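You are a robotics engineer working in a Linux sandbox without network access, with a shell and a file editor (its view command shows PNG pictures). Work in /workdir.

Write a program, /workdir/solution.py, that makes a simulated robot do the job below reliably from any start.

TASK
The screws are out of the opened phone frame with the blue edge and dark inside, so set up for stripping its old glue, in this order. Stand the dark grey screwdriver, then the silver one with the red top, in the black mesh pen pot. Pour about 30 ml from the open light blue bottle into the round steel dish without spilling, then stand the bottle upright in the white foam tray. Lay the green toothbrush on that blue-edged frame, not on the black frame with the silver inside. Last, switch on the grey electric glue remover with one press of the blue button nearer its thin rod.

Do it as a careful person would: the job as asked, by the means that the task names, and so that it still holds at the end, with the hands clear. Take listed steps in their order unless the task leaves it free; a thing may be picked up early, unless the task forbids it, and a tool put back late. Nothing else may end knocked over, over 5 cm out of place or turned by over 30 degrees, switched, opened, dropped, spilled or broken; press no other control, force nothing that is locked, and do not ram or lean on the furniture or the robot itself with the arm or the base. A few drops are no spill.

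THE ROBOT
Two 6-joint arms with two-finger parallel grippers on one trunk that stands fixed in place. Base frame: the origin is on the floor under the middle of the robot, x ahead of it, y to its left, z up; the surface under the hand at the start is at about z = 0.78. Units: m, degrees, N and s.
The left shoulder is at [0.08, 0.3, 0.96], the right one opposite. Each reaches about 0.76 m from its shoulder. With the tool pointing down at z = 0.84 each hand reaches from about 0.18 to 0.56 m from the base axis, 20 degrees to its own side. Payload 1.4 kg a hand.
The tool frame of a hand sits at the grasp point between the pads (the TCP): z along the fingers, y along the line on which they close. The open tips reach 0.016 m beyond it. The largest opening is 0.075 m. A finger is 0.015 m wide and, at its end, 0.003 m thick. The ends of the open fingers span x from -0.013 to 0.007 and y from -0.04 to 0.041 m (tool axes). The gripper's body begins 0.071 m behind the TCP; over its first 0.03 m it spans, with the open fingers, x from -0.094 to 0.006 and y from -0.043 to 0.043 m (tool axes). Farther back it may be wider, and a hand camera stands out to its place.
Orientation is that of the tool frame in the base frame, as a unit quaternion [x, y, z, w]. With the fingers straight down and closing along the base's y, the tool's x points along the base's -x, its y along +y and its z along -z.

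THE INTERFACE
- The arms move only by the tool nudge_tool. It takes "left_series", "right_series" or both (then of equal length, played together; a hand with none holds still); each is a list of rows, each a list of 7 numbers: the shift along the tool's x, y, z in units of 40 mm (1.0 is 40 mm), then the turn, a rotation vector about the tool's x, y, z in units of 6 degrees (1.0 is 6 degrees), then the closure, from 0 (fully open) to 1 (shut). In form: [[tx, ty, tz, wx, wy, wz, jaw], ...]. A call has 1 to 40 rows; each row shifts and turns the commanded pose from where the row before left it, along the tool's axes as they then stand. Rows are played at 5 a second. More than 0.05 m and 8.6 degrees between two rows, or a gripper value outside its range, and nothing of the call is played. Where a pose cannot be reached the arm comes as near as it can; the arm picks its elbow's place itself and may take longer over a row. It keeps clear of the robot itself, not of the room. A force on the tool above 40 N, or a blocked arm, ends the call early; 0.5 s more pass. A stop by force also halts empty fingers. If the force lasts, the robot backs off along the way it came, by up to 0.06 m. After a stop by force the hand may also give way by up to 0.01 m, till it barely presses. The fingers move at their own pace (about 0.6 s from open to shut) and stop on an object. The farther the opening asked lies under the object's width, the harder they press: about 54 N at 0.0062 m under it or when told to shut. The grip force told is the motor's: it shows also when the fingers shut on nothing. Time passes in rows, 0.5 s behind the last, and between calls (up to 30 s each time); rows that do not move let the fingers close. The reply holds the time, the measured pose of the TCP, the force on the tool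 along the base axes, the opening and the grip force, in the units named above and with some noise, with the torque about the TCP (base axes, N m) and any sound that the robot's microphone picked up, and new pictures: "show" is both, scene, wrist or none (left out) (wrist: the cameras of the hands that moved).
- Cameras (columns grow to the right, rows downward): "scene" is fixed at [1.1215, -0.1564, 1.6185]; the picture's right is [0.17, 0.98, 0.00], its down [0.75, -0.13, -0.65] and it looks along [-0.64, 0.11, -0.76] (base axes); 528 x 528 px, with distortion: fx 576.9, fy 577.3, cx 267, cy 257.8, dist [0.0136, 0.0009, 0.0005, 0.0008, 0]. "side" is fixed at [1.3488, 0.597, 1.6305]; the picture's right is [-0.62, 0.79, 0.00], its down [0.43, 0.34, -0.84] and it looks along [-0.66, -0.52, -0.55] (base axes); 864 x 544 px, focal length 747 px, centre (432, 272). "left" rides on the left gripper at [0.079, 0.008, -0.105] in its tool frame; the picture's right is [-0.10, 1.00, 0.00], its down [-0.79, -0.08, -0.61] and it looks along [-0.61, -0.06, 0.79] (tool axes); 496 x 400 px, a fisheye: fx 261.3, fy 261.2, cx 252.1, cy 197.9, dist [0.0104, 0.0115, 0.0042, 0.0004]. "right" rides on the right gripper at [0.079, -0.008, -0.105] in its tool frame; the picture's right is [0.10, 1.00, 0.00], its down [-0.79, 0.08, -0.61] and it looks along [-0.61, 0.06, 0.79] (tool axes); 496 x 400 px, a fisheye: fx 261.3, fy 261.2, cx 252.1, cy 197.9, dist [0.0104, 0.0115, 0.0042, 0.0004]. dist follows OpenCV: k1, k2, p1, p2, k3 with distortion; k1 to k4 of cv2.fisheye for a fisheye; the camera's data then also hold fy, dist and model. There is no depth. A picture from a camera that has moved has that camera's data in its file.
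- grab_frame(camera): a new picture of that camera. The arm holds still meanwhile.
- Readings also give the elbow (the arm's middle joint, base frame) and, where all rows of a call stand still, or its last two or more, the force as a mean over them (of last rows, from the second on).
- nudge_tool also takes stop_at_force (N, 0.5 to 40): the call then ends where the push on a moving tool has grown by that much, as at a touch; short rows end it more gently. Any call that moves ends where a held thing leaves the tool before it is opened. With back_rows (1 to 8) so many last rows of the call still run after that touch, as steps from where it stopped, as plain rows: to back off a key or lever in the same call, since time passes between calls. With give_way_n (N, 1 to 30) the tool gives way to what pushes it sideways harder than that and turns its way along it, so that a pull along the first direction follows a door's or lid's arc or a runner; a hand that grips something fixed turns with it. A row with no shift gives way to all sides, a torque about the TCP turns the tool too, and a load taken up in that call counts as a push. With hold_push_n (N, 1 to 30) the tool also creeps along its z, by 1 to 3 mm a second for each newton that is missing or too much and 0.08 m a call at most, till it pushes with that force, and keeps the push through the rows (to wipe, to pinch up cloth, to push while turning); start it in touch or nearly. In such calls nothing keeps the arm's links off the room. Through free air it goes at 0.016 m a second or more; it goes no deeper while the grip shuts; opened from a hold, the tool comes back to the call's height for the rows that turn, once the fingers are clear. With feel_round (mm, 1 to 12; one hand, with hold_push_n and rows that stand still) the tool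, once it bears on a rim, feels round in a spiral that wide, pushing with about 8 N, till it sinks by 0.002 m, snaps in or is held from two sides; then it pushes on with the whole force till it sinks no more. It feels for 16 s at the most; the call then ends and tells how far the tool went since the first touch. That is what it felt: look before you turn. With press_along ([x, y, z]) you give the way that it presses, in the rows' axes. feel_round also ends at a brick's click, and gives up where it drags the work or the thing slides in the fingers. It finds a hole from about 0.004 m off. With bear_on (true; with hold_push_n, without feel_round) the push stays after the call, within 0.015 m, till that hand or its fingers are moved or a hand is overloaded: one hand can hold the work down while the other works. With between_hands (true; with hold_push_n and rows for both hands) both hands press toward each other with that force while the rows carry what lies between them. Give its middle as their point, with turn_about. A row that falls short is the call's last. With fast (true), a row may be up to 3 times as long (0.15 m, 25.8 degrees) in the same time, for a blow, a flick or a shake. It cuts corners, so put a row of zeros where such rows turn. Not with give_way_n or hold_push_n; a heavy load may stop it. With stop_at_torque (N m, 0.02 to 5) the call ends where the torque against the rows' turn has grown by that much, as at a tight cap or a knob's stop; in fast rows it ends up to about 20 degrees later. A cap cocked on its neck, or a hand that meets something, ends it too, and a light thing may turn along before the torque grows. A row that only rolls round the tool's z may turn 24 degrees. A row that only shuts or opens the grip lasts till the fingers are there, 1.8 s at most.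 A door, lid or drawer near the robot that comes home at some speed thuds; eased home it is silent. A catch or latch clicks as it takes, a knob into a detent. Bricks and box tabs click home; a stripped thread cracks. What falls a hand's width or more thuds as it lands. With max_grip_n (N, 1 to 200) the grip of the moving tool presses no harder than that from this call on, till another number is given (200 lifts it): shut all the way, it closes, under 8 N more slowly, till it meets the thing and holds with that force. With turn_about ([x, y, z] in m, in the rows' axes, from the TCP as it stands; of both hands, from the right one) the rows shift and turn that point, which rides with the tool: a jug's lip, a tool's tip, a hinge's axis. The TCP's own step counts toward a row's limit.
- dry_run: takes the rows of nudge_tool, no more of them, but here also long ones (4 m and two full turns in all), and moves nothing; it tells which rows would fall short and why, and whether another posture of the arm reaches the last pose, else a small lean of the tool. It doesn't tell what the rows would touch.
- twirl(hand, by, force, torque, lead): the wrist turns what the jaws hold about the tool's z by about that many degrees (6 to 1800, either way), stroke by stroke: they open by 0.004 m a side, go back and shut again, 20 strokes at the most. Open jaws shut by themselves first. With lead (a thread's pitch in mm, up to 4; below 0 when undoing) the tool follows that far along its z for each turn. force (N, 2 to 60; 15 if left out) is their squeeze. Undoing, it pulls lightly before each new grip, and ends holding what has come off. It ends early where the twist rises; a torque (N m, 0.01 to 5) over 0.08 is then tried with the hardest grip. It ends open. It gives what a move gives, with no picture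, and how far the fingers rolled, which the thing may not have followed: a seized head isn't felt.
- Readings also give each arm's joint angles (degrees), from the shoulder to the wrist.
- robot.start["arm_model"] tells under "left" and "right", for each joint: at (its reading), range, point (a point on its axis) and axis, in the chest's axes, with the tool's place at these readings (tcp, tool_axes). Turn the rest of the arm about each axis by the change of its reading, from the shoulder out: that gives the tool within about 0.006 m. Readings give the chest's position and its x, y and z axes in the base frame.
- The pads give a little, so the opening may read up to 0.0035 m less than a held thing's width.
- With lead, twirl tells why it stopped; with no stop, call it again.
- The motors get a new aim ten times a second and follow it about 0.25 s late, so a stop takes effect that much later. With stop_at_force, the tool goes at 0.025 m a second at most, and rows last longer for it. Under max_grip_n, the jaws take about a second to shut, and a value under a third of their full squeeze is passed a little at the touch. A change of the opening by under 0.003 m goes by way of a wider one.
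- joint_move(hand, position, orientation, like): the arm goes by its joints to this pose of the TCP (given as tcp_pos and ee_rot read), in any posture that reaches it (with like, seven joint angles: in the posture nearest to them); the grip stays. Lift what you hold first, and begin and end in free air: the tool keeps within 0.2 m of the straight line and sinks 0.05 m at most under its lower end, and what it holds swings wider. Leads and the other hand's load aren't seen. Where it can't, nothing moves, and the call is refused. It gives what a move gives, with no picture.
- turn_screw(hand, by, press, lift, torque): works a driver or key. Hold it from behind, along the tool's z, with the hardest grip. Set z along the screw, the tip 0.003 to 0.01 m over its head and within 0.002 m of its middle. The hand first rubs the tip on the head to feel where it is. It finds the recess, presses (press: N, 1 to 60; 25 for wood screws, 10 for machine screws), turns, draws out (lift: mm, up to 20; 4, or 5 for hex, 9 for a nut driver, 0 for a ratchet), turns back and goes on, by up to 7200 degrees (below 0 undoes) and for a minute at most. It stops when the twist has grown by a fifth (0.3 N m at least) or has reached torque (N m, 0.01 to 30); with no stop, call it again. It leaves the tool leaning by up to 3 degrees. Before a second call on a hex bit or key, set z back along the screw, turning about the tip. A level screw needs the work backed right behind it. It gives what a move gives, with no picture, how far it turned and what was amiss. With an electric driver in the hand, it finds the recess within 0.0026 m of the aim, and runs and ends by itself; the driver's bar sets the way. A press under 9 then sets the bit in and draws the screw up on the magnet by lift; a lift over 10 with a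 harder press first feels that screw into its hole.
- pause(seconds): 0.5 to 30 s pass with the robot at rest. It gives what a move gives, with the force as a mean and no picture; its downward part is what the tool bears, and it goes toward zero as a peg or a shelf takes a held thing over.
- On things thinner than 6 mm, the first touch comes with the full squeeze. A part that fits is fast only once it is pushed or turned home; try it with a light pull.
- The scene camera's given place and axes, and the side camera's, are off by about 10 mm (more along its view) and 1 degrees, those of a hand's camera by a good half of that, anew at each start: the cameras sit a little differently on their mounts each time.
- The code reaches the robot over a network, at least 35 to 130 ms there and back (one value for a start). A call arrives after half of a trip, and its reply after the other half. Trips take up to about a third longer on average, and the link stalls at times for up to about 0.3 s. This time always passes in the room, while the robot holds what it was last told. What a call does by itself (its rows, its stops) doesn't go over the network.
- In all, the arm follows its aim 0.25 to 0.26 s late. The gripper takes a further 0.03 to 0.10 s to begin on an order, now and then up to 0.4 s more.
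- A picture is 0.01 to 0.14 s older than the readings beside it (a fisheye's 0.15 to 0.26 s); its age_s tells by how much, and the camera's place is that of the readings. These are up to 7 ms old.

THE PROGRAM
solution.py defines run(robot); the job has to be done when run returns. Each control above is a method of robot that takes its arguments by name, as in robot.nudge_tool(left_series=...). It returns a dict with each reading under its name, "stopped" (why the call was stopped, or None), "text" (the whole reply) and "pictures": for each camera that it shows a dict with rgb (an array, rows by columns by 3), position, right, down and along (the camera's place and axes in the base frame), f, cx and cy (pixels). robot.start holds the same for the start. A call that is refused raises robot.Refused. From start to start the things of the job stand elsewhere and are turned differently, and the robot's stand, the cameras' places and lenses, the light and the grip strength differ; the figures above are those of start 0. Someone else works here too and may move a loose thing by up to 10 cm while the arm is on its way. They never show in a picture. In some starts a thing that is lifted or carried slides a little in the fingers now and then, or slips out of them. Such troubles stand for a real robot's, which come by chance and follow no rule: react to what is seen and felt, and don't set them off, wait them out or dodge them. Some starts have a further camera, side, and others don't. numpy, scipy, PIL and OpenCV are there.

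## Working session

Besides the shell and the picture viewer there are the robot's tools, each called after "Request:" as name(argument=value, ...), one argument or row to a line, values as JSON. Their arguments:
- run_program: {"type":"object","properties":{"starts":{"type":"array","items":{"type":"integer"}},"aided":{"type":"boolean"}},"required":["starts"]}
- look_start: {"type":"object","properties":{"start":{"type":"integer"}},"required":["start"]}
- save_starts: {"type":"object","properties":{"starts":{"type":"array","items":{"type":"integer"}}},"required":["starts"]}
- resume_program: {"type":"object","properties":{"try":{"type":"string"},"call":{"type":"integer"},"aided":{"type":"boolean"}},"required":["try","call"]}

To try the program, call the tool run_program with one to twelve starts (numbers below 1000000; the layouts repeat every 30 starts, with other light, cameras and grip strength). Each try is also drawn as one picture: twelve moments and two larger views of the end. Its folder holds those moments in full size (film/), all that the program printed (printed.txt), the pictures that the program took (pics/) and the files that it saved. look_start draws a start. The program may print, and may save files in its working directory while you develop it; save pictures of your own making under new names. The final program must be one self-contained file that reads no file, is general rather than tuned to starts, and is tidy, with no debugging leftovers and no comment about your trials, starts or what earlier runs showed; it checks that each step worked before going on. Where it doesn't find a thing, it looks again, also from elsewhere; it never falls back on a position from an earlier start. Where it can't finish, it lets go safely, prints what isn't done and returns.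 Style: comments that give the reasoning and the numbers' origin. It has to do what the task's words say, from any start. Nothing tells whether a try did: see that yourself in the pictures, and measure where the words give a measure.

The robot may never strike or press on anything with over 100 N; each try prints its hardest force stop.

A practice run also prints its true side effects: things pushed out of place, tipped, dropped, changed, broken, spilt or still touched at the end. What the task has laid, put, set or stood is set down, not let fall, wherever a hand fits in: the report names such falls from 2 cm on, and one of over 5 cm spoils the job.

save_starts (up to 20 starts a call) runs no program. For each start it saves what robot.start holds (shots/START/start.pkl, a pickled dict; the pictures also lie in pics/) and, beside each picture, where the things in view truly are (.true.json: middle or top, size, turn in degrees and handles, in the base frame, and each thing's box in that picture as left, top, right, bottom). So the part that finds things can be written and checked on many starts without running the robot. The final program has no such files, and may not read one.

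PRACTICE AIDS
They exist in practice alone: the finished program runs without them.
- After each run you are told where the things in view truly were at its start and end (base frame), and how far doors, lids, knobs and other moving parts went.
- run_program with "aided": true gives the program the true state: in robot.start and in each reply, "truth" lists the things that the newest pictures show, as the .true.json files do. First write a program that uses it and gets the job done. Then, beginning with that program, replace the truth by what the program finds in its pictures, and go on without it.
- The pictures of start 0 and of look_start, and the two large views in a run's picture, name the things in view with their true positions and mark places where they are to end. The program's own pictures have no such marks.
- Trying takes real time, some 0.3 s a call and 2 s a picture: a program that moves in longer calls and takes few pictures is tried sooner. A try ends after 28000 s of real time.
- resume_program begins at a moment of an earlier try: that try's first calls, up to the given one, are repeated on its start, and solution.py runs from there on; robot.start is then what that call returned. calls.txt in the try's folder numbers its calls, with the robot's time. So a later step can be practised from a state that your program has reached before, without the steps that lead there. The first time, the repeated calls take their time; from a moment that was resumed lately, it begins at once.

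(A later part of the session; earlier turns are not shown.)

Request:
run_program(
  starts=[45,46,51,53,54,55,57,58],
  aided=true,
)

```text
start 45: the program ran to its end; ended at 1597 s after 684 calls; force stops 0; side effects: none; picture: runs/029_start45/film.png
truly, at the start (base frame, m): grey precision screwdriver middle [0.395, -0.163, 0.787], turned 80.0 degrees; pen pot middle [0.296, -0.272, 0.829], turned -20.0 degrees; silver precision screwdriver middle [0.528, -0.158, 0.786], turned 167.0 degrees; alcohol bottle middle [0.252, -0.626, 0.841], turned -44.0 degrees; steel screw dish middle [0.332, -0.573, 0.792], turned -135.0 degrees; foam screen tray top [0.283, -0.735, 0.784], turned -135.0 degrees; cleaning toothbrush middle [0.492, -0.255, 0.786], turned -101.0 degrees; blue phone frame middle [0.224, -0.406, 0.786], turned -169.0 degrees; glue remover power button middle [0.163, -0.471, 0.806], slid to -0.0 (shut 0.0, open 0.002); work mat middle [0.225, -0.424, 0.781], turned -135.0 degrees; earth clip middle [0.314, -0.413, 0.783], turned -117.0 degrees; grey screwdriver swivel top middle [0.385, -0.222, 0.789], turned to -0.0 degrees (shut 0.0, open 360.0); glue remover speed button middle [0.132, -0.443, 0.805], slid to -0.0 (shut 0.0, open 0.002); electric glue remover middle [0.139, -0.449, 0.793], turned -42.0 degrees; glue remover rod middle [0.216, -0.517, 0.794], turned to 0.0 degrees (shut 0.0, open 360.0); tweezers spring leg middle [0.353, -0.489, 0.785], turned to -0.0 degrees (shut 0.0, open 3.0)
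truly, at the end (base frame, m): grey precision screwdriver middle [0.308, -0.274, 0.833], turned -146.0 degrees; pen pot middle [0.298, -0.275, 0.829], turned -19.0 degrees; silver precision screwdriver middle [0.297, -0.279, 0.837], turned 143.0 degrees; alcohol bottle middle [0.27, -0.752, 0.845], turned -49.0 degrees; steel screw dish middle [0.332, -0.573, 0.792], turned -135.0 degrees; foam screen tray top [0.283, -0.736, 0.784], turned -135.0 degrees; cleaning toothbrush middle [0.22, -0.404, 0.795], turned -72.0 degrees; blue phone frame middle [0.222, -0.406, 0.786], turned -168.0 degrees; glue remover power button middle [0.163, -0.471, 0.806], slid to -0.0 (shut 0.0, open 0.002); silver screwdriver swivel top middle [0.328, -0.302, 0.893], turned to 5.2 degrees (shut 0.0, open 360.0); grey screwdriver swivel top middle [0.329, -0.259, 0.886], turned to 7.5 degrees (shut 0.0, open 360.0); work mat middle [0.224, -0.424, 0.781], turned -135.0 degrees; glue remover speed button middle [0.132, -0.443, 0.805], slid to -0.0 (shut 0.0, open 0.002); electric glue remover middle [0.138, -0.449, 0.793], turned -42.0 degrees; glue remover rod middle [0.215, -0.517, 0.794], turned to 26508.9 degrees (shut 0.0, open 360.0); tweezers spring leg middle [0.353, -0.489, 0.785], turned to -0.0 degrees (shut 0.0, open 3.0)
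truly, parts that move: glue remover power button slides from 0 (shut) to 2 (open) mm: -0 at the start, -0 to 1.1 on the way, -0 at the end; grey screwdriver swivel top turns from 0 (shut) to 360 (open) degrees: -0 at the start, -0 to 8.7 on the way, 7.5 at the end; glue remover speed button slides from 0 (shut) to 2 (open) mm: -0 at the start, -0 to -0 on the way, -0 at the end; glue remover rod turns from 0 (shut) to 360 (open) degrees: 0 at the start, 0 to 26508.9 on the way, 26508.9 at the end; tweezers spring leg turns from 0 (shut) to 3 (open) degrees: -0 at the start, -0 to -0 on the way, -0 at the end; screen heater dial turns from 0 (shut) to 180 (open) degrees: 0 at the start, 0 to 0 on the way, 0 at the end; screen heater switch turns from -9 (shut) to 9 (open) degrees: -9 at the start, -9 to -9 on the way, -9 at the end; silver screwdriver swivel top turns from 0 (shut) to 360 (open) degrees: -0 at the start, -0 to 5.2 on the way, 5.2 at the end
Could not stand the dark grey screwdriver in the pen pot: the right arm did not finish its move (stopped in row 1 (right hand): the held thing left the tool; the commanded pose is now the measured one).
Could not stand the dark grey screwdriver in the pen pot: the right arm finds no clear path.
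Could not stand the dark grey screwdriver in the pen pot: something is in the way of the fingers at the dark grey screwdriver.
Could not stand the dark grey screwdriver in the pen pot: the right arm did not finish its move (held back).
Could not stand the dark grey screwdriver in the pen pot: the right arm did not finish its move (held back).
Could not stand the silver screwdriver in the pen pot: the right arm cannot follow its path.
The dish holds about 28 ml.
Done: get to know the bench
Done: find the things
Not done: stand the dark grey screwdriver in the pen pot
Done: stand the silver screwdriver in the pen pot
Done: pour 30 ml into the steel dish
Done: stand the bottle in the foam tray
Done: lay the toothbrush on the blue-edged frame
Done: switch on the glue remover

start 46: the program ran to its end; ended at 893 s after 507 calls; force stops 0; side effects: none; picture: runs/029_start46/film.png
truly, at the start (base frame, m): grey precision screwdriver middle [0.395, 0.214, 0.787], turned 125.0 degrees; pen pot middle [0.465, 0.065, 0.829], turned 18.0 degrees; silver precision screwdriver middle [0.486, 0.312, 0.786], turned -148.0 degrees; alcohol bottle middle [0.637, -0.262, 0.841], turned -20.0 degrees; steel screw dish middle [0.64, -0.12, 0.792], turned -90.0 degrees; foam screen tray top [0.72, -0.27, 0.784], turned -90.0 degrees; cleaning toothbrush middle [0.528, 0.218, 0.786], turned -56.0 degrees; blue phone frame middle [0.448, -0.08, 0.786], turned -123.0 degrees; glue remover power button middle [0.454, -0.171, 0.807], slid to -0.0 (shut 0.0, open 0.002); black phone frame middle [0.433, -0.344, 0.784], turned -90.0 degrees; glue remover speed button middle [0.413, -0.173, 0.807], slid to -0.0 (shut 0.0, open 0.002); contact cleaner can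 middle [0.446, -0.447, 0.896], turned 154.0 degrees; electric glue remover middle [0.421, -0.173, 0.794], turned 3.0 degrees; peeled screen film middle [0.511, -0.263, 0.78], its own corners [[0.436, -0.217, 0.78], [0.428, -0.283, 0.78], [0.588, -0.315, 0.78], [0.591, -0.243, 0.781]], 100% lying open; screen glue tube middle [0.517, 0.366, 0.79], turned -138.0 degrees; grey screwdriver swivel top middle [0.429, 0.165, 0.789], turned to -0.0 degrees (shut 0.0, open 360.0)
truly, at the end (base frame, m): grey precision screwdriver middle [0.467, 0.074, 0.83], turned 130.0 degrees; pen pot middle [0.465, 0.065, 0.829], turned 19.0 degrees; silver precision screwdriver middle [0.458, 0.052, 0.838], turned 145.0 degrees; alcohol bottle middle [0.727, -0.291, 0.845], turned -45.0 degrees; steel screw dish middle [0.64, -0.12, 0.792], turned -90.0 degrees; foam screen tray top [0.72, -0.27, 0.784], turned -90.0 degrees; cleaning toothbrush middle [0.45, -0.083, 0.795], turned -28.0 degrees; blue phone frame middle [0.448, -0.08, 0.786], turned -123.0 degrees; glue remover power button middle [0.454, -0.171, 0.807], slid to -0.0 (shut 0.0, open 0.002); contact cleaner spray button middle [0.446, -0.447, 1.021], slid to -0.0 (shut 0.0, open 0.002); contact cleaner can middle [0.446, -0.447, 0.896], turned 154.0 degrees; glue remover speed button middle [0.413, -0.173, 0.807], slid to -0.0 (shut 0.0, open 0.002); black phone frame middle [0.433, -0.344, 0.784], turned -90.0 degrees; electric glue remover middle [0.421, -0.172, 0.794], turned 3.0 degrees; grey screwdriver swivel top middle [0.487, 0.05, 0.88], turned to 42.9 degrees (shut 0.0, open 360.0); phone middle [0.445, 0.46, 0.784], turned -82.0 degrees
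truly, parts that move: glue remover power button slides from 0 (shut) to 2 (open) mm: -0 at the start, -0 to 1.5 on the way, -0 at the end; glue remover speed button slides from 0 (shut) to 2 (open) mm: -0 at the start, -0 to -0 on the way, -0 at the end; grey screwdriver swivel top turns from 0 (shut) to 360 (open) degrees: -0 at the start, -0 to 42.9 on the way, 42.9 at the end; glue remover rod turns from 0 (shut) to 360 (open) degrees: 0 at the start, 0 to 29011.9 on the way, 29011.9 at the end; contact cleaner spray button slides from 0 (shut) to 2 (open) mm: -0 at the start, -0 to -0 on the way, -0 at the end; tweezers spring leg turns from 0 (shut) to 3 (open) degrees: -0 at the start, -0 to -0 on the way, -0 at the end; silver screwdriver swivel top turns from 0 (shut) to 360 (open) degrees: -0 at the start, -9.2 to -0 on the way, -9.2 at the end; screen heater dial turns from 0 (shut) to 180 (open) degrees: 0 at the start, 0 to 0 on the way, 0 at the end
Could not stand the dark grey screwdriver in the pen pot: the left arm did not finish its move (stopped in row 13 (left hand): the held thing left the tool; the commanded pose is now the measured one).
The dish holds about 26 ml.
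Done: get to know the bench
Done: find the things
Done: stand the dark grey screwdriver in the pen pot
Done: stand the silver screwdriver in the pen pot
Done: pour 30 ml into the steel dish
Done: stand the bottle in the foam tray
Done: lay the toothbrush on the blue-edged frame
Done: switch on the glue remover

start 51: the program ran to its end; ended at 668 s after 389 calls; force stops 0; side effects: none; picture: runs/029_start51/film.png
truly, at the start (base frame, m): grey precision screwdriver middle [0.345, 0.264, 0.787], turned 125.0 degrees; pen pot middle [0.396, 0.121, 0.829], turned -78.0 degrees; silver precision screwdriver middle [0.436, 0.362, 0.786], turned -148.0 degrees; alcohol bottle middle [0.587, -0.215, 0.841], turned 106.0 degrees; steel screw dish middle [0.59, -0.07, 0.792], turned -90.0 degrees; foam screen tray top [0.67, -0.22, 0.784], turned -90.0 degrees; cleaning toothbrush middle [0.478, 0.268, 0.786], turned -56.0 degrees; blue phone frame middle [0.398, -0.03, 0.786], turned -123.0 degrees; glue remover power button middle [0.404, -0.121, 0.807], slid to -0.0 (shut 0.0, open 0.002); alcohol bottle cap middle [0.53, -0.27, 0.788], turned -90.0 degrees; grey screwdriver swivel top middle [0.379, 0.215, 0.789], turned to -0.0 degrees (shut 0.0, open 360.0); peeled screen film middle [0.461, -0.213, 0.78], its own corners [[0.386, -0.167, 0.78], [0.378, -0.233, 0.78], [0.538, -0.265, 0.78], [0.541, -0.193, 0.781]], 100% lying open; opening pick middle [0.593, -0.269, 0.78], turned 60.0 degrees; opening pick middle [0.602, -0.309, 0.78], turned -70.0 degrees; contact cleaner can middle [0.396, -0.397, 0.896], turned 154.0 degrees; black phone frame middle [0.383, -0.294, 0.784], turned -90.0 degrees
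truly, at the end (base frame, m): grey precision screwdriver middle [0.408, 0.125, 0.833], turned -165.0 degrees; pen pot middle [0.396, 0.121, 0.829], turned -78.0 degrees; silver precision screwdriver middle [0.39, 0.124, 0.837], turned -102.0 degrees; alcohol bottle middle [0.667, -0.196, 0.845], turned 86.0 degrees; steel screw dish middle [0.59, -0.07, 0.792], turned -90.0 degrees; foam screen tray top [0.67, -0.22, 0.784], turned -90.0 degrees; cleaning toothbrush middle [0.397, -0.031, 0.795], turned -35.0 degrees; blue phone frame middle [0.398, -0.03, 0.786], turned -123.0 degrees; glue remover power button middle [0.404, -0.121, 0.807], slid to -0.0 (shut 0.0, open 0.002); contact cleaner spray button middle [0.396, -0.397, 1.021], slid to -0.0 (shut 0.0, open 0.002); contact cleaner can middle [0.396, -0.397, 0.896], turned 154.0 degrees; silver screwdriver swivel top middle [0.398, 0.162, 0.894], turned to 0.8 degrees (shut 0.0, open 360.0); grey screwdriver swivel top middle [0.431, 0.131, 0.888], turned to -5.8 degrees (shut 0.0, open 360.0); black phone frame middle [0.383, -0.294, 0.784], turned -90.0 degrees; glue remover speed button middle [0.363, -0.123, 0.807], slid to -0.0 (shut 0.0, open 0.002); electric glue remover middle [0.371, -0.122, 0.794], turned 3.0 degrees
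truly, parts that move: glue remover power button slides from 0 (shut) to 2 (open) mm: -0 at the start, -0 to 1.4 on the way, -0 at the end; grey screwdriver swivel top turns from 0 (shut) to 360 (open) degrees: -0 at the start, -5.8 to -0 on the way, -5.8 at the end; contact cleaner spray button slides from 0 (shut) to 2 (open) mm: -0 at the start, -0 to -0 on the way, -0 at the end; glue remover speed button slides from 0 (shut) to 2 (open) mm: -0 at the start, -0 to -0 on the way, -0 at the end; glue remover rod turns from 0 (shut) to 360 (open) degrees: 0 at the start, 0 to 26251.8 on the way, 26251.8 at the end; silver screwdriver swivel top turns from 0 (shut) to 360 (open) degrees: -0 at the start, -0 to 0.9 on the way, 0.8 at the end; screen heater dial turns from 0 (shut) to 180 (open) degrees: 0 at the start, 0 to 0 on the way, 0 at the end; tweezers spring leg turns from 0 (shut) to 3 (open) degrees: -0 at the start, -0 to -0 on the way, -0 at the end
The dish holds about 28 ml.
Done: get to know the bench
Done: find the things
Done: stand the dark grey screwdriver in the pen pot
Done: stand the silver screwdriver in the pen pot
Done: pour 30 ml into the steel dish
Done: stand the bottle in the foam tray
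Done: lay the toothbrush on the blue-edged frame
Done: switch on the glue remover

start 53: the program ran to its end; ended at 862 s after 430 calls; force stops 0; side effects: none; picture: runs/029_start53/film.png
truly, at the start (base frame, m): grey precision screwdriver middle [0.4, 0.245, 0.787], turned 17.0 degrees; pen pot middle [0.4, 0.157, 0.829], turned 101.0 degrees; silver precision screwdriver middle [0.486, 0.362, 0.786], turned -148.0 degrees; alcohol bottle middle [0.595, -0.338, 0.841], turned -134.0 degrees; steel screw dish middle [0.64, -0.07, 0.792], turned -90.0 degrees; foam screen tray top [0.72, -0.22, 0.784], turned -90.0 degrees; cleaning toothbrush middle [0.528, 0.268, 0.786], turned -56.0 degrees; blue phone frame middle [0.448, -0.03, 0.786], turned -123.0 degrees; glue remover power button middle [0.454, -0.121, 0.807], slid to -0.0 (shut 0.0, open 0.002); grey screwdriver swivel top middle [0.343, 0.229, 0.788], turned to -0.0 degrees (shut 0.0, open 360.0); black phone frame middle [0.433, -0.294, 0.784], turned -90.0 degrees; contact cleaner can middle [0.446, -0.397, 0.896], turned 154.0 degrees; screen glue tube middle [0.517, 0.416, 0.79], turned -138.0 degrees; silver screwdriver swivel top middle [0.544, 0.397, 0.789], turned to -0.0 degrees (shut 0.0, open 360.0); contact cleaner spray button middle [0.446, -0.397, 1.021], slid to -0.0 (shut 0.0, open 0.002); glue remover speed button middle [0.413, -0.123, 0.807], slid to -0.0 (shut 0.0, open 0.002)
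truly, at the end (base frame, m): grey precision screwdriver middle [0.408, 0.164, 0.832], turned -139.0 degrees; pen pot middle [0.4, 0.157, 0.829], turned 101.0 degrees; silver precision screwdriver middle [0.392, 0.171, 0.838], turned -143.0 degrees; alcohol bottle middle [0.728, -0.198, 0.845], turned 177.0 degrees; steel screw dish middle [0.636, -0.026, 0.792], turned -116.0 degrees; foam screen tray top [0.72, -0.22, 0.784], turned -90.0 degrees; cleaning toothbrush middle [0.452, -0.03, 0.795], turned -28.0 degrees; blue phone frame middle [0.448, -0.03, 0.786], turned -123.0 degrees; glue remover power button middle [0.454, -0.121, 0.807], slid to -0.0 (shut 0.0, open 0.002); contact cleaner spray button middle [0.446, -0.397, 1.021], slid to -0.0 (shut 0.0, open 0.002); silver screwdriver swivel top middle [0.421, 0.193, 0.896], turned to -3.3 degrees (shut 0.0, open 360.0); contact cleaner can middle [0.446, -0.397, 0.896], turned 154.0 degrees; grey screwdriver swivel top middle [0.428, 0.18, 0.886], turned to -3.9 degrees (shut 0.0, open 360.0); black phone frame middle [0.433, -0.294, 0.784], turned -90.0 degrees; glue remover speed button middle [0.413, -0.123, 0.807], slid to -0.0 (shut 0.0, open 0.002); electric glue remover middle [0.421, -0.122, 0.794], turned 3.0 degrees
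truly, parts that move: glue remover power button slides from 0 (shut) to 2 (open) mm: -0 at the start, -0 to 1.3 on the way, -0 at the end; grey screwdriver swivel top turns from 0 (shut) to 360 (open) degrees: -0 at the start, -4.2 to -0 on the way, -3.9 at the end; silver screwdriver swivel top turns from 0 (shut) to 360 (open) degrees: -0 at the start, -3.3 to -0 on the way, -3.3 at the end; contact cleaner spray button slides from 0 (shut) to 2 (open) mm: -0 at the start, -0 to -0 on the way, -0 at the end; glue remover speed button slides from 0 (shut) to 2 (open) mm: -0 at the start, -0 to -0 on the way, -0 at the end; screen heater dial turns from 0 (shut) to 180 (open) degrees: 0 at the start, 0 to 0 on the way, 0 at the end; screen heater switch turns from -9 (shut) to 9 (open) degrees: -9 at the start, -9 to -9 on the way, -9 at the end; tweezers spring leg turns from 0 (shut) to 3 (open) degrees: -0 at the start, -0 to -0 on the way, -0 at the end
Could not pour 30 ml into the steel dish: the right arm did not finish its move (held back).
The dish holds about 30 ml.
Done: get to know the bench
Done: find the things
Done: stand the dark grey screwdriver in the pen pot
Done: stand the silver screwdriver in the pen pot
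Done: pour 30 ml into the steel dish
Done: stand the bottle in the foam tray
Done: lay the toothbrush on the blue-edged frame
Done: switch on the glue remover

start 54: the program ran to its end; ended at 751 s after 376 calls; force stops 0; side effects: none; picture: runs/029_start54/film.png
truly, at the start (base frame, m): grey precision screwdriver middle [0.395, 0.214, 0.787], turned 125.0 degrees; pen pot middle [0.503, 0.071, 0.829], turned 3.0 degrees; silver precision screwdriver middle [0.486, 0.312, 0.786], turned -148.0 degrees; alcohol bottle middle [0.629, -0.277, 0.841], turned -28.0 degrees; steel screw dish middle [0.64, -0.12, 0.792], turned -90.0 degrees; foam screen tray top [0.72, -0.27, 0.784], turned -90.0 degrees; cleaning toothbrush middle [0.528, 0.218, 0.786], turned -56.0 degrees; blue phone frame middle [0.448, -0.08, 0.786], turned -123.0 degrees; glue remover power button middle [0.454, -0.171, 0.807], slid to -0.0 (shut 0.0, open 0.002); black phone frame middle [0.433, -0.344, 0.784], turned -90.0 degrees; glue remover speed button middle [0.413, -0.173, 0.807], slid to -0.0 (shut 0.0, open 0.002); contact cleaner can middle [0.446, -0.447, 0.896], turned 154.0 degrees; electric glue remover middle [0.421, -0.173, 0.794], turned 3.0 degrees; peeled screen film middle [0.511, -0.263, 0.78], its own corners [[0.436, -0.217, 0.78], [0.428, -0.283, 0.78], [0.588, -0.315, 0.78], [0.591, -0.243, 0.781]], 100% lying open; grey screwdriver swivel top middle [0.429, 0.165, 0.789], turned to -0.0 degrees (shut 0.0, open 360.0); screen glue tube middle [0.517, 0.366, 0.79], turned -138.0 degrees
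truly, at the end (base frame, m): grey precision screwdriver middle [0.497, 0.071, 0.829], turned -179.0 degrees; pen pot middle [0.503, 0.071, 0.829], turned 3.0 degrees; silver precision screwdriver middle [0.51, 0.091, 0.84], turned 168.0 degrees; alcohol bottle middle [0.722, -0.293, 0.845], turned 15.0 degrees; steel screw dish middle [0.64, -0.12, 0.792], turned -90.0 degrees; foam screen tray top [0.72, -0.27, 0.784], turned -90.0 degrees; cleaning toothbrush middle [0.447, -0.08, 0.795], turned -31.0 degrees; blue phone frame middle [0.448, -0.08, 0.786], turned -123.0 degrees; glue remover power button middle [0.454, -0.171, 0.807], slid to -0.0 (shut 0.0, open 0.002); contact cleaner spray button middle [0.446, -0.447, 1.021], slid to -0.0 (shut 0.0, open 0.002); contact cleaner can middle [0.446, -0.447, 0.896], turned 154.0 degrees; glue remover speed button middle [0.413, -0.173, 0.807], slid to -0.0 (shut 0.0, open 0.002); black phone frame middle [0.433, -0.344, 0.784], turned -90.0 degrees; electric glue remover middle [0.421, -0.173, 0.794], turned 3.0 degrees; phone middle [0.445, 0.46, 0.784], turned -82.0 degrees; silver screwdriver swivel top middle [0.543, 0.084, 0.9], turned to -2.5 degrees (shut 0.0, open 360.0)
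truly, parts that move: glue remover power button slides from 0 (shut) to 2 (open) mm: -0 at the start, -0 to 1.1 on the way, -0 at the end; glue remover speed button slides from 0 (shut) to 2 (open) mm: -0 at the start, -0 to -0 on the way, -0 at the end; grey screwdriver swivel top turns from 0 (shut) to 360 (open) degrees: -0 at the start, -1.4 to 0.6 on the way, -1.4 at the end; glue remover rod turns from 0 (shut) to 360 (open) degrees: 0 at the start, 0 to 28169.3 on the way, 28169.3 at the end; contact cleaner spray button slides from 0 (shut) to 2 (open) mm: -0 at the start, -0 to -0 on the way, -0 at the end; screen heater dial turns from 0 (shut) to 180 (open) degrees: 0 at the start, 0 to 0 on the way, 0 at the end; silver screwdriver swivel top turns from 0 (shut) to 360 (open) degrees: -0 at the start, -3.1 to -0 on the way, -2.5 at the end; tweezers spring leg turns from 0 (shut) to 3 (open) degrees: -0 at the start, -0 to -0 on the way, -0 at the end
The dish holds about 29 ml.
Done: get to know the bench
Done: find the things
Done: stand the dark grey screwdriver in the pen pot
Done: stand the silver screwdriver in the pen pot
Done: pour 30 ml into the steel dish
Done: stand the bottle in the foam tray
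Done: lay the toothbrush on the blue-edged frame
Done: switch on the glue remover

start 55: the program ran to its end; ended at 844 s after 483 calls; force stops 0; side effects: none; picture: runs/029_start55/film.png
truly, at the start (base frame, m): grey precision screwdriver middle [0.395, 0.214, 0.787], turned 125.0 degrees; pen pot middle [0.48, 0.07, 0.829], turned -90.0 degrees; silver precision screwdriver middle [0.486, 0.312, 0.786], turned -148.0 degrees; alcohol bottle middle [0.626, -0.204, 0.841], turned 171.0 degrees; steel screw dish middle [0.64, -0.12, 0.792], turned -90.0 degrees; foam screen tray top [0.72, -0.27, 0.784], turned -90.0 degrees; cleaning toothbrush middle [0.528, 0.218, 0.786], turned -56.0 degrees; blue phone frame middle [0.448, -0.08, 0.786], turned -123.0 degrees; glue remover power button middle [0.454, -0.171, 0.807], slid to -0.0 (shut 0.0, open 0.002); black phone frame middle [0.433, -0.344, 0.784], turned -90.0 degrees; glue remover speed button middle [0.413, -0.173, 0.807], slid to -0.0 (shut 0.0, open 0.002); contact cleaner can middle [0.446, -0.447, 0.896], turned 154.0 degrees; electric glue remover middle [0.421, -0.173, 0.794], turned 3.0 degrees; peeled screen film middle [0.511, -0.263, 0.78], its own corners [[0.436, -0.217, 0.78], [0.428, -0.283, 0.78], [0.588, -0.315, 0.78], [0.591, -0.243, 0.781]], 100% lying open; grey screwdriver swivel top middle [0.429, 0.165, 0.789], turned to -0.0 degrees (shut 0.0, open 360.0); screen glue tube middle [0.517, 0.366, 0.79], turned -138.0 degrees
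truly, at the end (base frame, m): grey precision screwdriver middle [0.469, 0.056, 0.829], turned 169.0 degrees; pen pot middle [0.474, 0.051, 0.829], turned -94.0 degrees; silver precision screwdriver middle [0.476, 0.035, 0.838], turned 180.0 degrees; alcohol bottle middle [0.724, -0.246, 0.845], turned 161.0 degrees; steel screw dish middle [0.64, -0.12, 0.792], turned -90.0 degrees; foam screen tray top [0.72, -0.27, 0.784], turned -90.0 degrees; cleaning toothbrush middle [0.448, -0.08, 0.795], turned -28.0 degrees; blue phone frame middle [0.448, -0.08, 0.786], turned -123.0 degrees; glue remover power button middle [0.454, -0.171, 0.807], slid to -0.0 (shut 0.0, open 0.002); contact cleaner spray button middle [0.446, -0.447, 1.021], slid to -0.0 (shut 0.0, open 0.002); contact cleaner can middle [0.446, -0.447, 0.896], turned 154.0 degrees; glue remover speed button middle [0.413, -0.173, 0.807], slid to -0.0 (shut 0.0, open 0.002); black phone frame middle [0.433, -0.344, 0.784], turned -90.0 degrees; electric glue remover middle [0.421, -0.172, 0.794], turned 3.0 degrees; phone middle [0.445, 0.46, 0.784], turned -82.0 degrees; grey screwdriver swivel top middle [0.5, 0.05, 0.879], turned to -2.2 degrees (shut 0.0, open 360.0)
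truly, parts that move: glue remover power button slides from 0 (shut) to 2 (open) mm: -0 at the start, -0 to 1.3 on the way, -0 at the end; glue remover speed button slides from 0 (shut) to 2 (open) mm: -0 at the start, -0 to -0 on the way, -0 at the end; grey screwdriver swivel top turns from 0 (shut) to 360 (open) degrees: -0 at the start, -2.9 to -0 on the way, -2.2 at the end; glue remover rod turns from 0 (shut) to 360 (open) degrees: 0 at the start, 0 to 25477 on the way, 25477 at the end; contact cleaner spray button slides from 0 (shut) to 2 (open) mm: -0 at the start, -0 to -0 on the way, -0 at the end; tweezers spring leg turns from 0 (shut) to 3 (open) degrees: -0 at the start, -0 to -0 on the way, -0 at the end; silver screwdriver swivel top turns from 0 (shut) to 360 (open) degrees: -0 at the start, -3.1 to -0 on the way, -0.4 at the end; screen heater dial turns from 0 (shut) to 180 (open) degrees: 0 at the start, 0 to 0 on the way, 0 at the end
Could not stand the dark grey screwdriver in the pen pot: the left arm did not finish its move (stopped in row 12 (left hand): the held thing left the tool; the commanded pose is now the measured one).
Could not stand the dark grey screwdriver in the pen pot: something is in the way of the fingers at the dark grey screwdriver.
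The dish holds about 30 ml.
Done: get to know the bench
Done: find the things
Done: stand the dark grey screwdriver in the pen pot
Done: stand the silver screwdriver in the pen pot
Done: pour 30 ml into the steel dish
Done: stand the bottle in the foam tray
Done: lay the toothbrush on the blue-edged frame
Done: switch on the glue remover

start 57: the program ran to its end; ended at 754 s after 429 calls; force stops 0; side effects: none; picture: runs/029_start57/film.png
truly, at the start (base frame, m): grey precision screwdriver middle [0.399, 0.187, 0.787], turned -20.0 degrees; pen pot middle [0.48, 0.07, 0.829], turned -90.0 degrees; silver precision screwdriver middle [0.486, 0.312, 0.786], turned -148.0 degrees; alcohol bottle middle [0.634, -0.262, 0.841], turned 97.0 degrees; steel screw dish middle [0.64, -0.12, 0.792], turned -90.0 degrees; foam screen tray top [0.72, -0.27, 0.784], turned -90.0 degrees; cleaning toothbrush middle [0.528, 0.218, 0.786], turned -56.0 degrees; blue phone frame middle [0.448, -0.08, 0.786], turned -123.0 degrees; glue remover power button middle [0.454, -0.171, 0.807], slid to -0.0 (shut 0.0, open 0.002); black phone frame middle [0.433, -0.344, 0.784], turned -90.0 degrees; grey screwdriver swivel top middle [0.343, 0.207, 0.788], turned to -0.3 degrees (shut 0.0, open 360.0); glue remover speed button middle [0.413, -0.173, 0.807], slid to -0.0 (shut 0.0, open 0.002); electric glue remover middle [0.421, -0.173, 0.794], turned 3.0 degrees; contact cleaner can middle [0.446, -0.447, 0.896], turned 154.0 degrees; peeled screen film middle [0.511, -0.263, 0.78], its own corners [[0.436, -0.217, 0.78], [0.428, -0.283, 0.78], [0.588, -0.315, 0.78], [0.591, -0.243, 0.781]], 100% lying open; screen glue tube middle [0.517, 0.366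, 0.79], turned -138.0 degrees
truly, at the end (base frame, m): grey precision screwdriver middle [0.49, 0.074, 0.832], turned -147.0 degrees; pen pot middle [0.481, 0.07, 0.829], turned -90.0 degrees; silver precision screwdriver middle [0.479, 0.066, 0.837], turned 144.0 degrees; alcohol bottle middle [0.723, -0.292, 0.845], turned 106.0 degrees; steel screw dish middle [0.64, -0.12, 0.792], turned -90.0 degrees; foam screen tray top [0.72, -0.27, 0.784], turned -90.0 degrees; cleaning toothbrush middle [0.449, -0.082, 0.795], turned -29.0 degrees; blue phone frame middle [0.448, -0.08, 0.786], turned -123.0 degrees; glue remover power button middle [0.454, -0.171, 0.807], slid to -0.0 (shut 0.0, open 0.002); contact cleaner spray button middle [0.446, -0.447, 1.021], slid to -0.0 (shut 0.0, open 0.002); contact cleaner can middle [0.446, -0.447, 0.896], turned 154.0 degrees; glue remover speed button middle [0.413, -0.173, 0.807], slid to -0.0 (shut 0.0, open 0.002); black phone frame middle [0.433, -0.344, 0.784], turned -90.0 degrees; electric glue remover middle [0.421, -0.172, 0.794], turned 3.0 degrees; grey screwdriver swivel top middle [0.512, 0.088, 0.886], turned to 0.5 degrees (shut 0.0, open 360.0); phone middle [0.445, 0.46, 0.784], turned -82.0 degrees
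truly, parts that move: glue remover power button slides from 0 (shut) to 2 (open) mm: -0 at the start, -0 to 1.4 on the way, -0 at the end; grey screwdriver swivel top turns from 0 (shut) to 360 (open) degrees: -0.3 at the start, -0.5 to 0.5 on the way, 0.5 at the end; glue remover speed button slides from 0 (shut) to 2 (open) mm: -0 at the start, -0 to -0 on the way, -0 at the end; glue remover rod turns from 0 (shut) to 360 (open) degrees: 0 at the start, 0 to 26801.7 on the way, 26801.7 at the end; contact cleaner spray button slides from 0 (shut) to 2 (open) mm: -0 at the start, -0 to -0 on the way, -0 at the end; tweezers spring leg turns from 0 (shut) to 3 (open) degrees: -0 at the start, -0 to -0 on the way, -0 at the end; silver screwdriver swivel top turns from 0 (shut) to 360 (open) degrees: -0 at the start, -1.2 to -0 on the way, -0.9 at the end; screen heater dial turns from 0 (shut) to 180 (open) degrees: 0 at the start, 0 to 0 on the way, 0 at the end
The dish holds about 29 ml.
Done: get to know the bench
Done: find the things
Done: stand the dark grey screwdriver in the pen pot
Done: stand the silver screwdriver in the pen pot
Done: pour 30 ml into the steel dish
Done: stand the bottle in the foam tray
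Done: lay the toothbrush on the blue-edged frame
Done: switch on the glue remover

start 58: the program ran to its end; ended at 643 s after 352 calls; force stops 0; side effects: none; picture: runs/029_start58/film.png
truly, at the start (base frame, m): grey precision screwdriver middle [0.395, 0.264, 0.787], turned 125.0 degrees; pen pot middle [0.387, 0.143, 0.829], turned 97.0 degrees; silver precision screwdriver middle [0.486, 0.362, 0.786], turned -148.0 degrees; alcohol bottle middle [0.62, -0.172, 0.841], turned -133.0 degrees; steel screw dish middle [0.64, -0.07, 0.792], turned -90.0 degrees; foam screen tray top [0.72, -0.22, 0.784], turned -90.0 degrees; cleaning toothbrush middle [0.528, 0.268, 0.786], turned -56.0 degrees; blue phone frame middle [0.448, -0.03, 0.786], turned -123.0 degrees; glue remover power button middle [0.454, -0.121, 0.807], slid to -0.0 (shut 0.0, open 0.002); grey screwdriver swivel top middle [0.429, 0.215, 0.789], turned to -0.0 degrees (shut 0.0, open 360.0); black phone frame middle [0.433, -0.294, 0.784], turned -90.0 degrees; contact cleaner can middle [0.446, -0.397, 0.896], turned 154.0 degrees; screen glue tube middle [0.517, 0.416, 0.79], turned -138.0 degrees; silver screwdriver swivel top middle [0.544, 0.397, 0.789], turned to -0.0 degrees (shut 0.0, open 360.0); contact cleaner spray button middle [0.446, -0.397, 1.021], slid to -0.0 (shut 0.0, open 0.002); SIM card middle [0.584, 0.253, 0.781], turned -90.0 degrees
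truly, at the end (base frame, m): grey precision screwdriver middle [0.396, 0.146, 0.832], turned -158.0 degrees; pen pot middle [0.387, 0.143, 0.829], turned 98.0 degrees; silver precision screwdriver middle [0.379, 0.146, 0.837], turned -98.0 degrees; alcohol bottle middle [0.718, -0.193, 0.845], turned -160.0 degrees; steel screw dish middle [0.64, -0.07, 0.792], turned -90.0 degrees; foam screen tray top [0.72, -0.22, 0.784], turned -90.0 degrees; cleaning toothbrush middle [0.447, -0.033, 0.795], turned -28.0 degrees; blue phone frame middle [0.448, -0.03, 0.786], turned -123.0 degrees; glue remover power button middle [0.454, -0.121, 0.807], slid to -0.0 (shut 0.0, open 0.002); contact cleaner spray button middle [0.446, -0.397, 1.021], slid to -0.0 (shut 0.0, open 0.002); silver screwdriver swivel top middle [0.384, 0.185, 0.893], turned to -6.5 degrees (shut 0.0, open 360.0); contact cleaner can middle [0.446, -0.397, 0.896], turned 154.0 degrees; grey screwdriver swivel top middle [0.42, 0.155, 0.886], turned to -4.5 degrees (shut 0.0, open 360.0); black phone frame middle [0.433, -0.294, 0.784], turned -90.0 degrees; glue remover speed button middle [0.413, -0.123, 0.807], slid to -0.0 (shut 0.0, open 0.002); electric glue remover middle [0.421, -0.122, 0.794], turned 3.0 degrees
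truly, parts that move: glue remover power button slides from 0 (shut) to 2 (open) mm: -0 at the start, -0 to 1.5 on the way, -0 at the end; grey screwdriver swivel top turns from 0 (shut) to 360 (open) degrees: -0 at the start, -4.5 to -0 on the way, -4.5 at the end; silver screwdriver swivel top turns from 0 (shut) to 360 (open) degrees: -0 at the start, -6.8 to -0 on the way, -6.5 at the end; contact cleaner spray button slides from 0 (shut) to 2 (open) mm: -0 at the start, -0 to -0 on the way, -0 at the end; glue remover speed button slides from 0 (shut) to 2 (open) mm: -0 at the start, -0 to -0 on the way, -0 at the end; screen heater dial turns from 0 (shut) to 180 (open) degrees: 0 at the start, 0 to 0 on the way, 0 at the end; screen heater switch turns from -9 (shut) to 9 (open) degrees: -9 at the start, -9 to -9 on the way, -9 at the end; glue remover rod turns from 0 (shut) to 360 (open) degrees: 0 at the start, 0 to 28022.9 on the way, 28022.9 at the end
The dish holds about 31 ml.
Done: get to know the bench
Done: find the things
Done: stand the dark grey screwdriver in the pen pot
Done: stand the silver screwdriver in the pen pot
Done: pour 30 ml into the steel dish
Done: stand the bottle in the foam tray
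Done: lay the toothbrush on the blue-edged frame
Done: switch on the glue remover
```

```bash
cd /workdir; awk '/== checkpoint 2/,/== checkpoint 4/' runs/029_start45/out.txt | cut -c1-190 | grep -v ' plan .* left' | head -150
```

```text
== checkpoint 2 call 38 rss 417
  42   40  303 locate pen pot 0.9271 (308.3 -280.4 780.0 |0) <v001 right> <v002 right>
  47   42  328 locate dark grey screwdriver 0.8680 (407.0 -174.2 786.8 |79) <v003 right> <v004 left>
  48   47  340 plan dark grey screwdriver right 0.4129 [0.866 0.212 0.387 1.047 0.203 3.142 0.028 0.   ]
  51   47  355 near pen pot 0.1817 0.4877 0.0052
  52   47  358 hover dark grey screwdriver 0.9592 (409.2 -166.8 786.8 |80) 0.0078 <v005 right>
  56   47  363 down dark grey screwdriver 0.0007 (396.4 -235.2 797.5 |-101)
  58   47  368 shut dark grey screwdriver 0.0172 <v006 right>
   [held] 59 err [-10.   3.   2.] tilt 6 2.3 w 0.0172
   [held] 60 err [-10.   3.   2.] tilt 6 2.3 w 0.0172
  60   48  375 hold dark grey screwdriver 0.0172 <v007 right> (-58.0 0.0 23.1 |-180)
  62   48  378 swing -2.0000 0.5568 0.0000 <v008 right> <v009 scene> <v010 side>
  62   51  384 way dark grey screwdriver right 0.4421 [-0.957  0.2    3.142  0.028  0.   ]
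   [held] 63 err [-108.   27.   58.] tilt 85 78.0 w 0.0
   [call 63] None {'heard': 'thud'}
   [held] 64 err [-117.   -4.   49.] tilt 112 78.1 w 0.0
   [call 64] stopped in row 1 (right hand): the held thing left the tool; the commanded pose is now the measured one {}
  65   51  400 SETBACK the right arm did not finish its move (stopped in row 1 (right hand): the held thing left the tool; the commanded pose is now the measured one)
  70   53  424 locate pen pot 0.9146 (310.0 -284.0 780.0 |0) <v011 right> <v012 right>
  74   58  447 locate dark grey screwdriver 0.1528 (314.4 -287.9 786.8 |125) <v013 right> <v014 right>
  76   60  458 moved? dark grey screwdriver 0.5990 (264.6 -396.3 786.8 |95)
  79   65  472 guess dark grey screwdriver 0.6534 (66.5 -574.8 786.8 |129)
  83   69  507 locate dark grey screwdriver 0.7434 (76.1 -591.0 786.8 |-42) <v015 right> <v016 right>
  85   72  516 moved? dark grey screwdriver 0.7198 (75.4 -588.6 786.8 |-42)
  89   76  546 locate dark grey screwdriver 0.7282 (76.5 -590.3 786.8 |-42) <v017 right> <v018 right>
  91   79  555 moved? dark grey screwdriver 0.7098 (76.9 -590.2 786.8 |-40)
  95   82  577 locate dark grey screwdriver 0.7458 (77.4 -590.7 786.8 |-42) <v019 right> <v020 right>
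  97   84  586 moved? dark grey screwdriver 0.7359 (77.6 -590.9 786.8 |-42)
  97   84  586 guess dark grey screwdriver 0.6497 (507.7 -226.6 786.8 |-108)
  97   87  589 SETBACK the right arm finds no clear path
 103   90  622 locate pen pot 0.8971 (308.3 -283.6 780.0 |0) <v021 right> <v022 right>
 107   93  645 locate dark grey screwdriver 0.7461 (75.6 -590.6 786.8 |-42) <v023 right> <v024 right>
 109   96  654 moved? dark grey screwdriver 0.7278 (76.6 -590.6 786.8 |-42)
 113  100  678 locate dark grey screwdriver 0.7490 (76.2 -590.6 786.8 |-42) <v025 right> <v026 right>
 115  102  688 moved? dark grey screwdriver 0.7289 (77.1 -591.2 786.8 |-42)
 119  106  711 locate dark grey screwdriver 0.7390 (77.0 -589.5 786.8 |-42) <v027 right> <v028 right>
 121  108  720 moved? dark grey screwdriver 0.7374 (77.5 -589.3 786.8 |-42)
 124  112  739 guess dark grey screwdriver 0.6465 (506.8 -226.9 786.8 |-108)
 128  116  768 locate dark grey screwdriver 0.6871 (578.5 -139.4 786.8 |-170) <v029 right> <v030 right>
 130  119  779 moved? dark grey screwdriver 0.6495 (508.4 -220.6 786.8 |-106)
 134  123  808 locate dark grey screwdriver 0.7147 (637.6 -286.7 786.8 |14) <v031 right> <v032 right>
 136  126  820 moved? dark grey screwdriver 0.6592 (506.4 -221.6 786.8 |-106)
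 140  130  850 locate dark grey screwdriver 0.6835 (537.4 -163.2 786.8 |172) <v033 right> <v034 right>
 142  133  861 moved? dark grey screwdriver 0.6720 (507.5 -225.4 786.8 |-106)
 142  133  861 guess dark grey screwdriver 0.6363 (67.2 -576.6 786.8 |130)
 146  138  902 locate dark grey screwdriver 0.7415 (79.1 -591.8 786.8 |-42) <v035 right> <v036 right>
 148  140  912 moved? dark grey screwdriver 0.7137 (75.3 -587.0 786.8 |-41)
 152  145  954 locate dark grey screwdriver 0.7423 (77.1 -590.4 786.8 |-42) <v037 right> <v038 right>
 154  148  964 moved? dark grey screwdriver 0.7189 (78.6 -591.3 786.8 |-42)
 158  152  990 locate dark grey screwdriver 0.7345 (77.1 -590.5 786.8 |-42) <v039 right> <v040 right>
 160  155  999 moved? dark grey screwdriver 0.7191 (78.3 -591.6 786.8 |-42)
 176  174 1097 guess dark grey screwdriver 0.6086 (506.7 -229.1 786.8 |-109)
 180  180 1125 locate dark grey screwdriver 0.6646 (506.8 -228.1 786.8 |-106) <v041 right> <v042 right>
 182  183 1136 moved? dark grey screwdriver 0.6688 (506.7 -228.6 786.8 |-106)
 186  189 1157 locate dark grey screwdriver 0.6859 (382.9 -132.8 786.8 |40) <v043 right> <v044 right>
 188  192 1169 moved? dark grey screwdriver 0.6408 (615.7 -136.4 786.8 |3)
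 192  197 1191 locate dark grey screwdriver 0.6769 (615.1 -77.5 786.8 |-41) <v045 right> <v046 right>
 194  200 1202 moved? dark grey screwdriver 0.6551 (509.0 -226.2 786.8 |-109)
 194  200 1202 guess dark grey screwdriver 0.6068 (585.4 -57.3 786.8 |-43)
 198  205 1224 locate dark grey screwdriver 0.7002 (540.4 -163.8 786.8 |172) <v047 right> <v048 right>
 200  208 1233 moved? dark grey screwdriver 0.6871 (535.8 -162.6 786.8 |173)
 204  213 1256 locate dark grey screwdriver 0.6682 (613.1 -76.3 786.8 |-40) <v049 right> <v050 right>
 206  216 1267 moved? dark grey screwdriver 0.6872 (506.7 -229.7 786.8 |-107)
 210  222 1289 locate dark grey screwdriver 0.7063 (538.0 -164.1 786.8 |172) <v051 right> <v052 right>
 212  224 1298 moved? dark grey screwdriver 0.6737 (506.9 -227.0 786.8 |-106)
 216  230 1331 locate dark grey screwdriver 0.7534 (76.0 -590.5 786.8 |-42) <v053 right> <v054 right>
 217  235 1351 plan dark grey screwdriver right 0.3806 [ 0.414 -0.111  0.856 -0.79   0.234 -3.142  0.02   0.   ]
 220  235 1372 near light blue bottle 0.3034 0.9536 0.0022
 221  235 1375 hover dark grey screwdriver 0.7183 (74.9 -590.5 786.8 |-42) 0.0011 <v055 right>
   [truth] black phone frame [0.028, -0.585, 0.784] -> [0.029, -0.591, 0.784] -135.0 0 call 226
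 228  235 1388 down dark grey screwdriver 0.0056 (34.3 -553.8 801.3 |-43)
 228  235 1388 SETBACK something is in the way of the fingers at the dark grey screwdriver
   [truth] black phone frame [0.029, -0.591, 0.784] -> [0.027, -0.595, 0.784] -134.0 0 call 229
 230  235 1392 SETBACK the right arm did not finish its move (held back)
 238  240 1444 locate pen pot 0.9190 (310.5 -284.8 780.0 |0) <v056 right> <v057 left>
 243  246 1486 locate dark grey screwdriver 0.7331 (73.1 -603.1 786.8 |-41) <v058 right> <v059 right>
 245  249 1498 moved? dark grey screwdriver 0.7164 (71.8 -600.1 786.8 |-40)
 249  254 1532 locate dark grey screwdriver 0.7633 (15.0 -635.0 786.8 |141) <v060 right> <v061 right>
 251  257 1545 moved? dark grey screwdriver 0.7138 (71.7 -599.6 786.8 |-39)
 255  262 1575 locate dark grey screwdriver 0.7288 (72.3 -600.9 786.8 |-40) <v062 right> <v063 right>
 257  265 1585 moved? dark grey screwdriver 0.7154 (72.7 -600.8 786.8 |-40)
 260  269 1605 guess dark grey screwdriver 0.6482 (64.3 -589.6 786.8 |131)
 264  274 1642 locate dark grey screwdriver 0.7426 (71.5 -600.6 786.8 |-41) <v064 right> <v065 right>
 266  277 1652 moved? dark grey screwdriver 0.7245 (40.0 -570.3 786.8 |134)
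 270  282 1677 locate dark grey screwdriver 0.7119 (68.3 -597.0 786.8 |-40) <v066 right> <v067 right>
 272  285 1688 moved? dark grey screwdriver 0.7185 (74.0 -602.1 786.8 |-39)
 276  290 1714 locate dark grey screwdriver 0.7370 (74.1 -602.9 786.8 |-40) <v068 right> <v069 right>
 278  292 1724 moved? dark grey screwdriver 0.7338 (74.3 -602.4 786.8 |-40)
 278  292 1724 guess dark grey screwdriver 0.6473 (507.3 -228.2 786.8 |-108)
 282  298 1759 locate dark grey screwdriver 0.7219 (410.2 -102.7 786.8 |41) <v070 right> <v071 right>
 284  301 1769 moved? dark grey screwdriver 0.6775 (526.1 -164.5 786.8 |169)
 288  307 1794 locate dark grey screwdriver 0.6889 (459.6 -48.2 786.8 |-132) <v072 right> <v073 right>
 290  309 1807 moved? dark grey screwdriver 0.6703 (526.5 -164.2 786.8 |169)
 294  315 1834 locate dark grey screwdriver 0.6603 (537.5 -164.0 786.8 |172) <v074 right> <v075 right>
 296  317 1846 moved? dark grey screwdriver 0.6569 (507.6 -229.4 786.8 |-106)
 312  345 1973 guess dark grey screwdriver 0.6131 (571.0 -44.4 786.8 |145)
 316  351 2009 locate dark grey screwdriver 0.7308 (616.0 -137.0 786.8 |3) <v076 right> <v077 right>
 318  354 2019 moved? dark grey screwdriver 0.6727 (615.5 -137.4 786.8 |1)
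 322  361 2044 locate dark grey screwdriver 0.6886 (538.3 -163.6 786.8 |172) <v078 right> <v079 right>
 324  364 2056 moved? dark grey screwdriver 0.6218 (617.4 -137.8 786.8 |-0)
 328  371 2082 locate dark grey screwdriver 0.6852 (579.5 -50.0 786.8 |145) <v080 right> <v081 right>
 330  374 2096 moved? dark grey screwdriver 0.6444 (603.8 20.5 786.8 |-31)
 330  374 2096 guess dark grey screwdriver 0.5925 (557.0 -31.2 786.8 |-46)
 334  381 2124 locate dark grey screwdriver 0.6867 (565.8 -137.5 786.8 |24) <v082 right> <v083 right>
 336  384 2136 moved? dark grey screwdriver 0.6842 (440.7 -74.4 786.8 |42)
 340  391 2161 locate dark grey screwdriver 0.5963 (378.0 -132.5 786.8 |-132) <v084 right> <v085 right>
 342  393 2172 moved? dark grey screwdriver 0.6324 (513.3 -205.6 786.8 |92)
 346  401 2197 locate dark grey screwdriver 0.6561 (508.0 -223.5 786.8 |-106) <v086 right> <v087 right>
 348  404 2210 moved? dark grey screwdriver 0.6857 (507.3 -227.5 786.8 |-106)
 352  411 2244 locate dark grey screwdriver 0.7273 (72.5 -600.2 786.8 |-40) <v088 right> <v089 right>
 353  413 2256 plan dark grey screwdriver right 0.9535 [ 0.235 -0.416  0.829 -0.747  0.2   -3.142  0.016  0.   ]
 355  413 2269 hover dark grey screwdriver 0.7095 (70.1 -602.0 786.8 |-40) 0.0036 <v090 right>
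   [truth] black phone frame [0.027, -0.595, 0.784] -> [0.026, -0.601, 0.784] -133.0 0 call 358
   [truth] black phone frame [0.026, -0.601, 0.784] -> [0.029, -0.605, 0.784] -133.0 0 call 359
 361  414 2276 SETBACK the right arm did not finish its move (held back)
== checkpoint 3 call 361 rss 564
 369  421 2315 locate pen pot 0.9120 (310.1 -284.0 780.0 |0) <v091 right> <v092 left>
 374  427 2343 locate silver screwdriver 0.9639 (605.6 -184.3 788.5 |166) <v093 right> <v094 right>
 375  429 2352 plan silver screwdriver right 0.5437 [ 0.505  0.23   0.584 -0.773  0.4    3.142  0.022  0.   ]
 378  430 2361 near pen pot 0.3060 0.6328 0.0033
 379  430 2364 hover silver screwdriver 0.9413 (607.9 -184.0 788.5 |166) 0.0026 <v095 right>
 386  430 2372 down silver screwdriver 0.0006 (577.7 -179.3 798.2 |166)
 388  430 2377 shut silver screwdriver 0.0083 <v096 right>
 388  430 2377 SETBACK the right arm cannot follow its path
   [held] 389 err [3. 3. 0.] tilt 24 23.8 w 0.0083
 391  431 2388 way silver screwdriver right 2.0993 [2717.201]
   [held] 392 err [ 5.  0. -1.] tilt 2 2.2 w 0.0083
 394  432 2398 near pen pot 0.2676 0.6403 0.0021
   [held] 396 err [ 4.  1. -1.] tilt 2 2.0 w 0.0083
 396  432 2403 hold silver screwdriver 0.0083 <v097 right> (-25.1 0.0 15.3 |-0)
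 398  432 2406 swing 4.0000 0.4259 0.0000 <v098 right> <v099 scene> <v100 side>
   [held] 401 err [ 4.  0. -1.] tilt 2 1.9 w 0.0083
 401  432 2412 put silver screwdriver 0.0014 0.0083 <v101 right>
 410  438 2448 locate pen pot 0.9125 (311.0 -284.2 780.0 |0) <v102 right> <v103 left>
 414  445 2474 locate silver screwdriver 0.9677 (500.6 -93.7 788.5 |-135) <v104 left> <v105 left>
 415  446 2483 plan silver screwdriver right 0.8262 [ 0.669  0.048  0.993 -0.942  0.339 -3.112  0.021  0.001]
 418  447 2491 near pen pot 0.2824 0.6385 0.0015
 419  447 2494 hover silver screwdriver 0.9848 (499.6 -91.9 788.5 |-135) 0.0025 <v106 right>
 426  447 2505 down silver screwdriver 0.0002 (479.4 -111.5 797.4 |-135)
 428  447 2509 shut silver screwdriver 0.0086 <v107 right>
   [held] 430 err [ 3.  3. -0.] tilt 2 0.9 w 0.0086
 430  447 2513 hold silver screwdriver 0.0086 <v108 right> (-27.2 0.0 10.1 |-0)
 432  447 2516 swing 4.0000 0.4352 0.0000 <v109 right> <v110 scene> <v111 side>
 432  448 2516 way silver screwdriver right 0.8455 [-0.873  0.313 -3.142  0.019  0.   ]
   [held] 433 err [ 3. -2. -2.] tilt 72 71.2 w 0.0086
   [held] 434 err [ 3. -2. -2.] tilt 72 71.2 w 0.0086
 434  448 2529 hold silver screwdriver 0.0086 <v112 right> (-27.2 0.0 10.1 |-0)
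 436  448 2532 swing 4.0000 0.5650 0.0000 <v113 right> <v114 scene> <v115 side>
 438  448 2535 there? pen pot 0.6454 0.0012 <v116 right> <v117 scene> <v118 side>
   [truth] grey precision screwdriver [0.304, -0.273, 0.833] -> [0.308, -0.273, 0.833] -146.0 111 call 440
```

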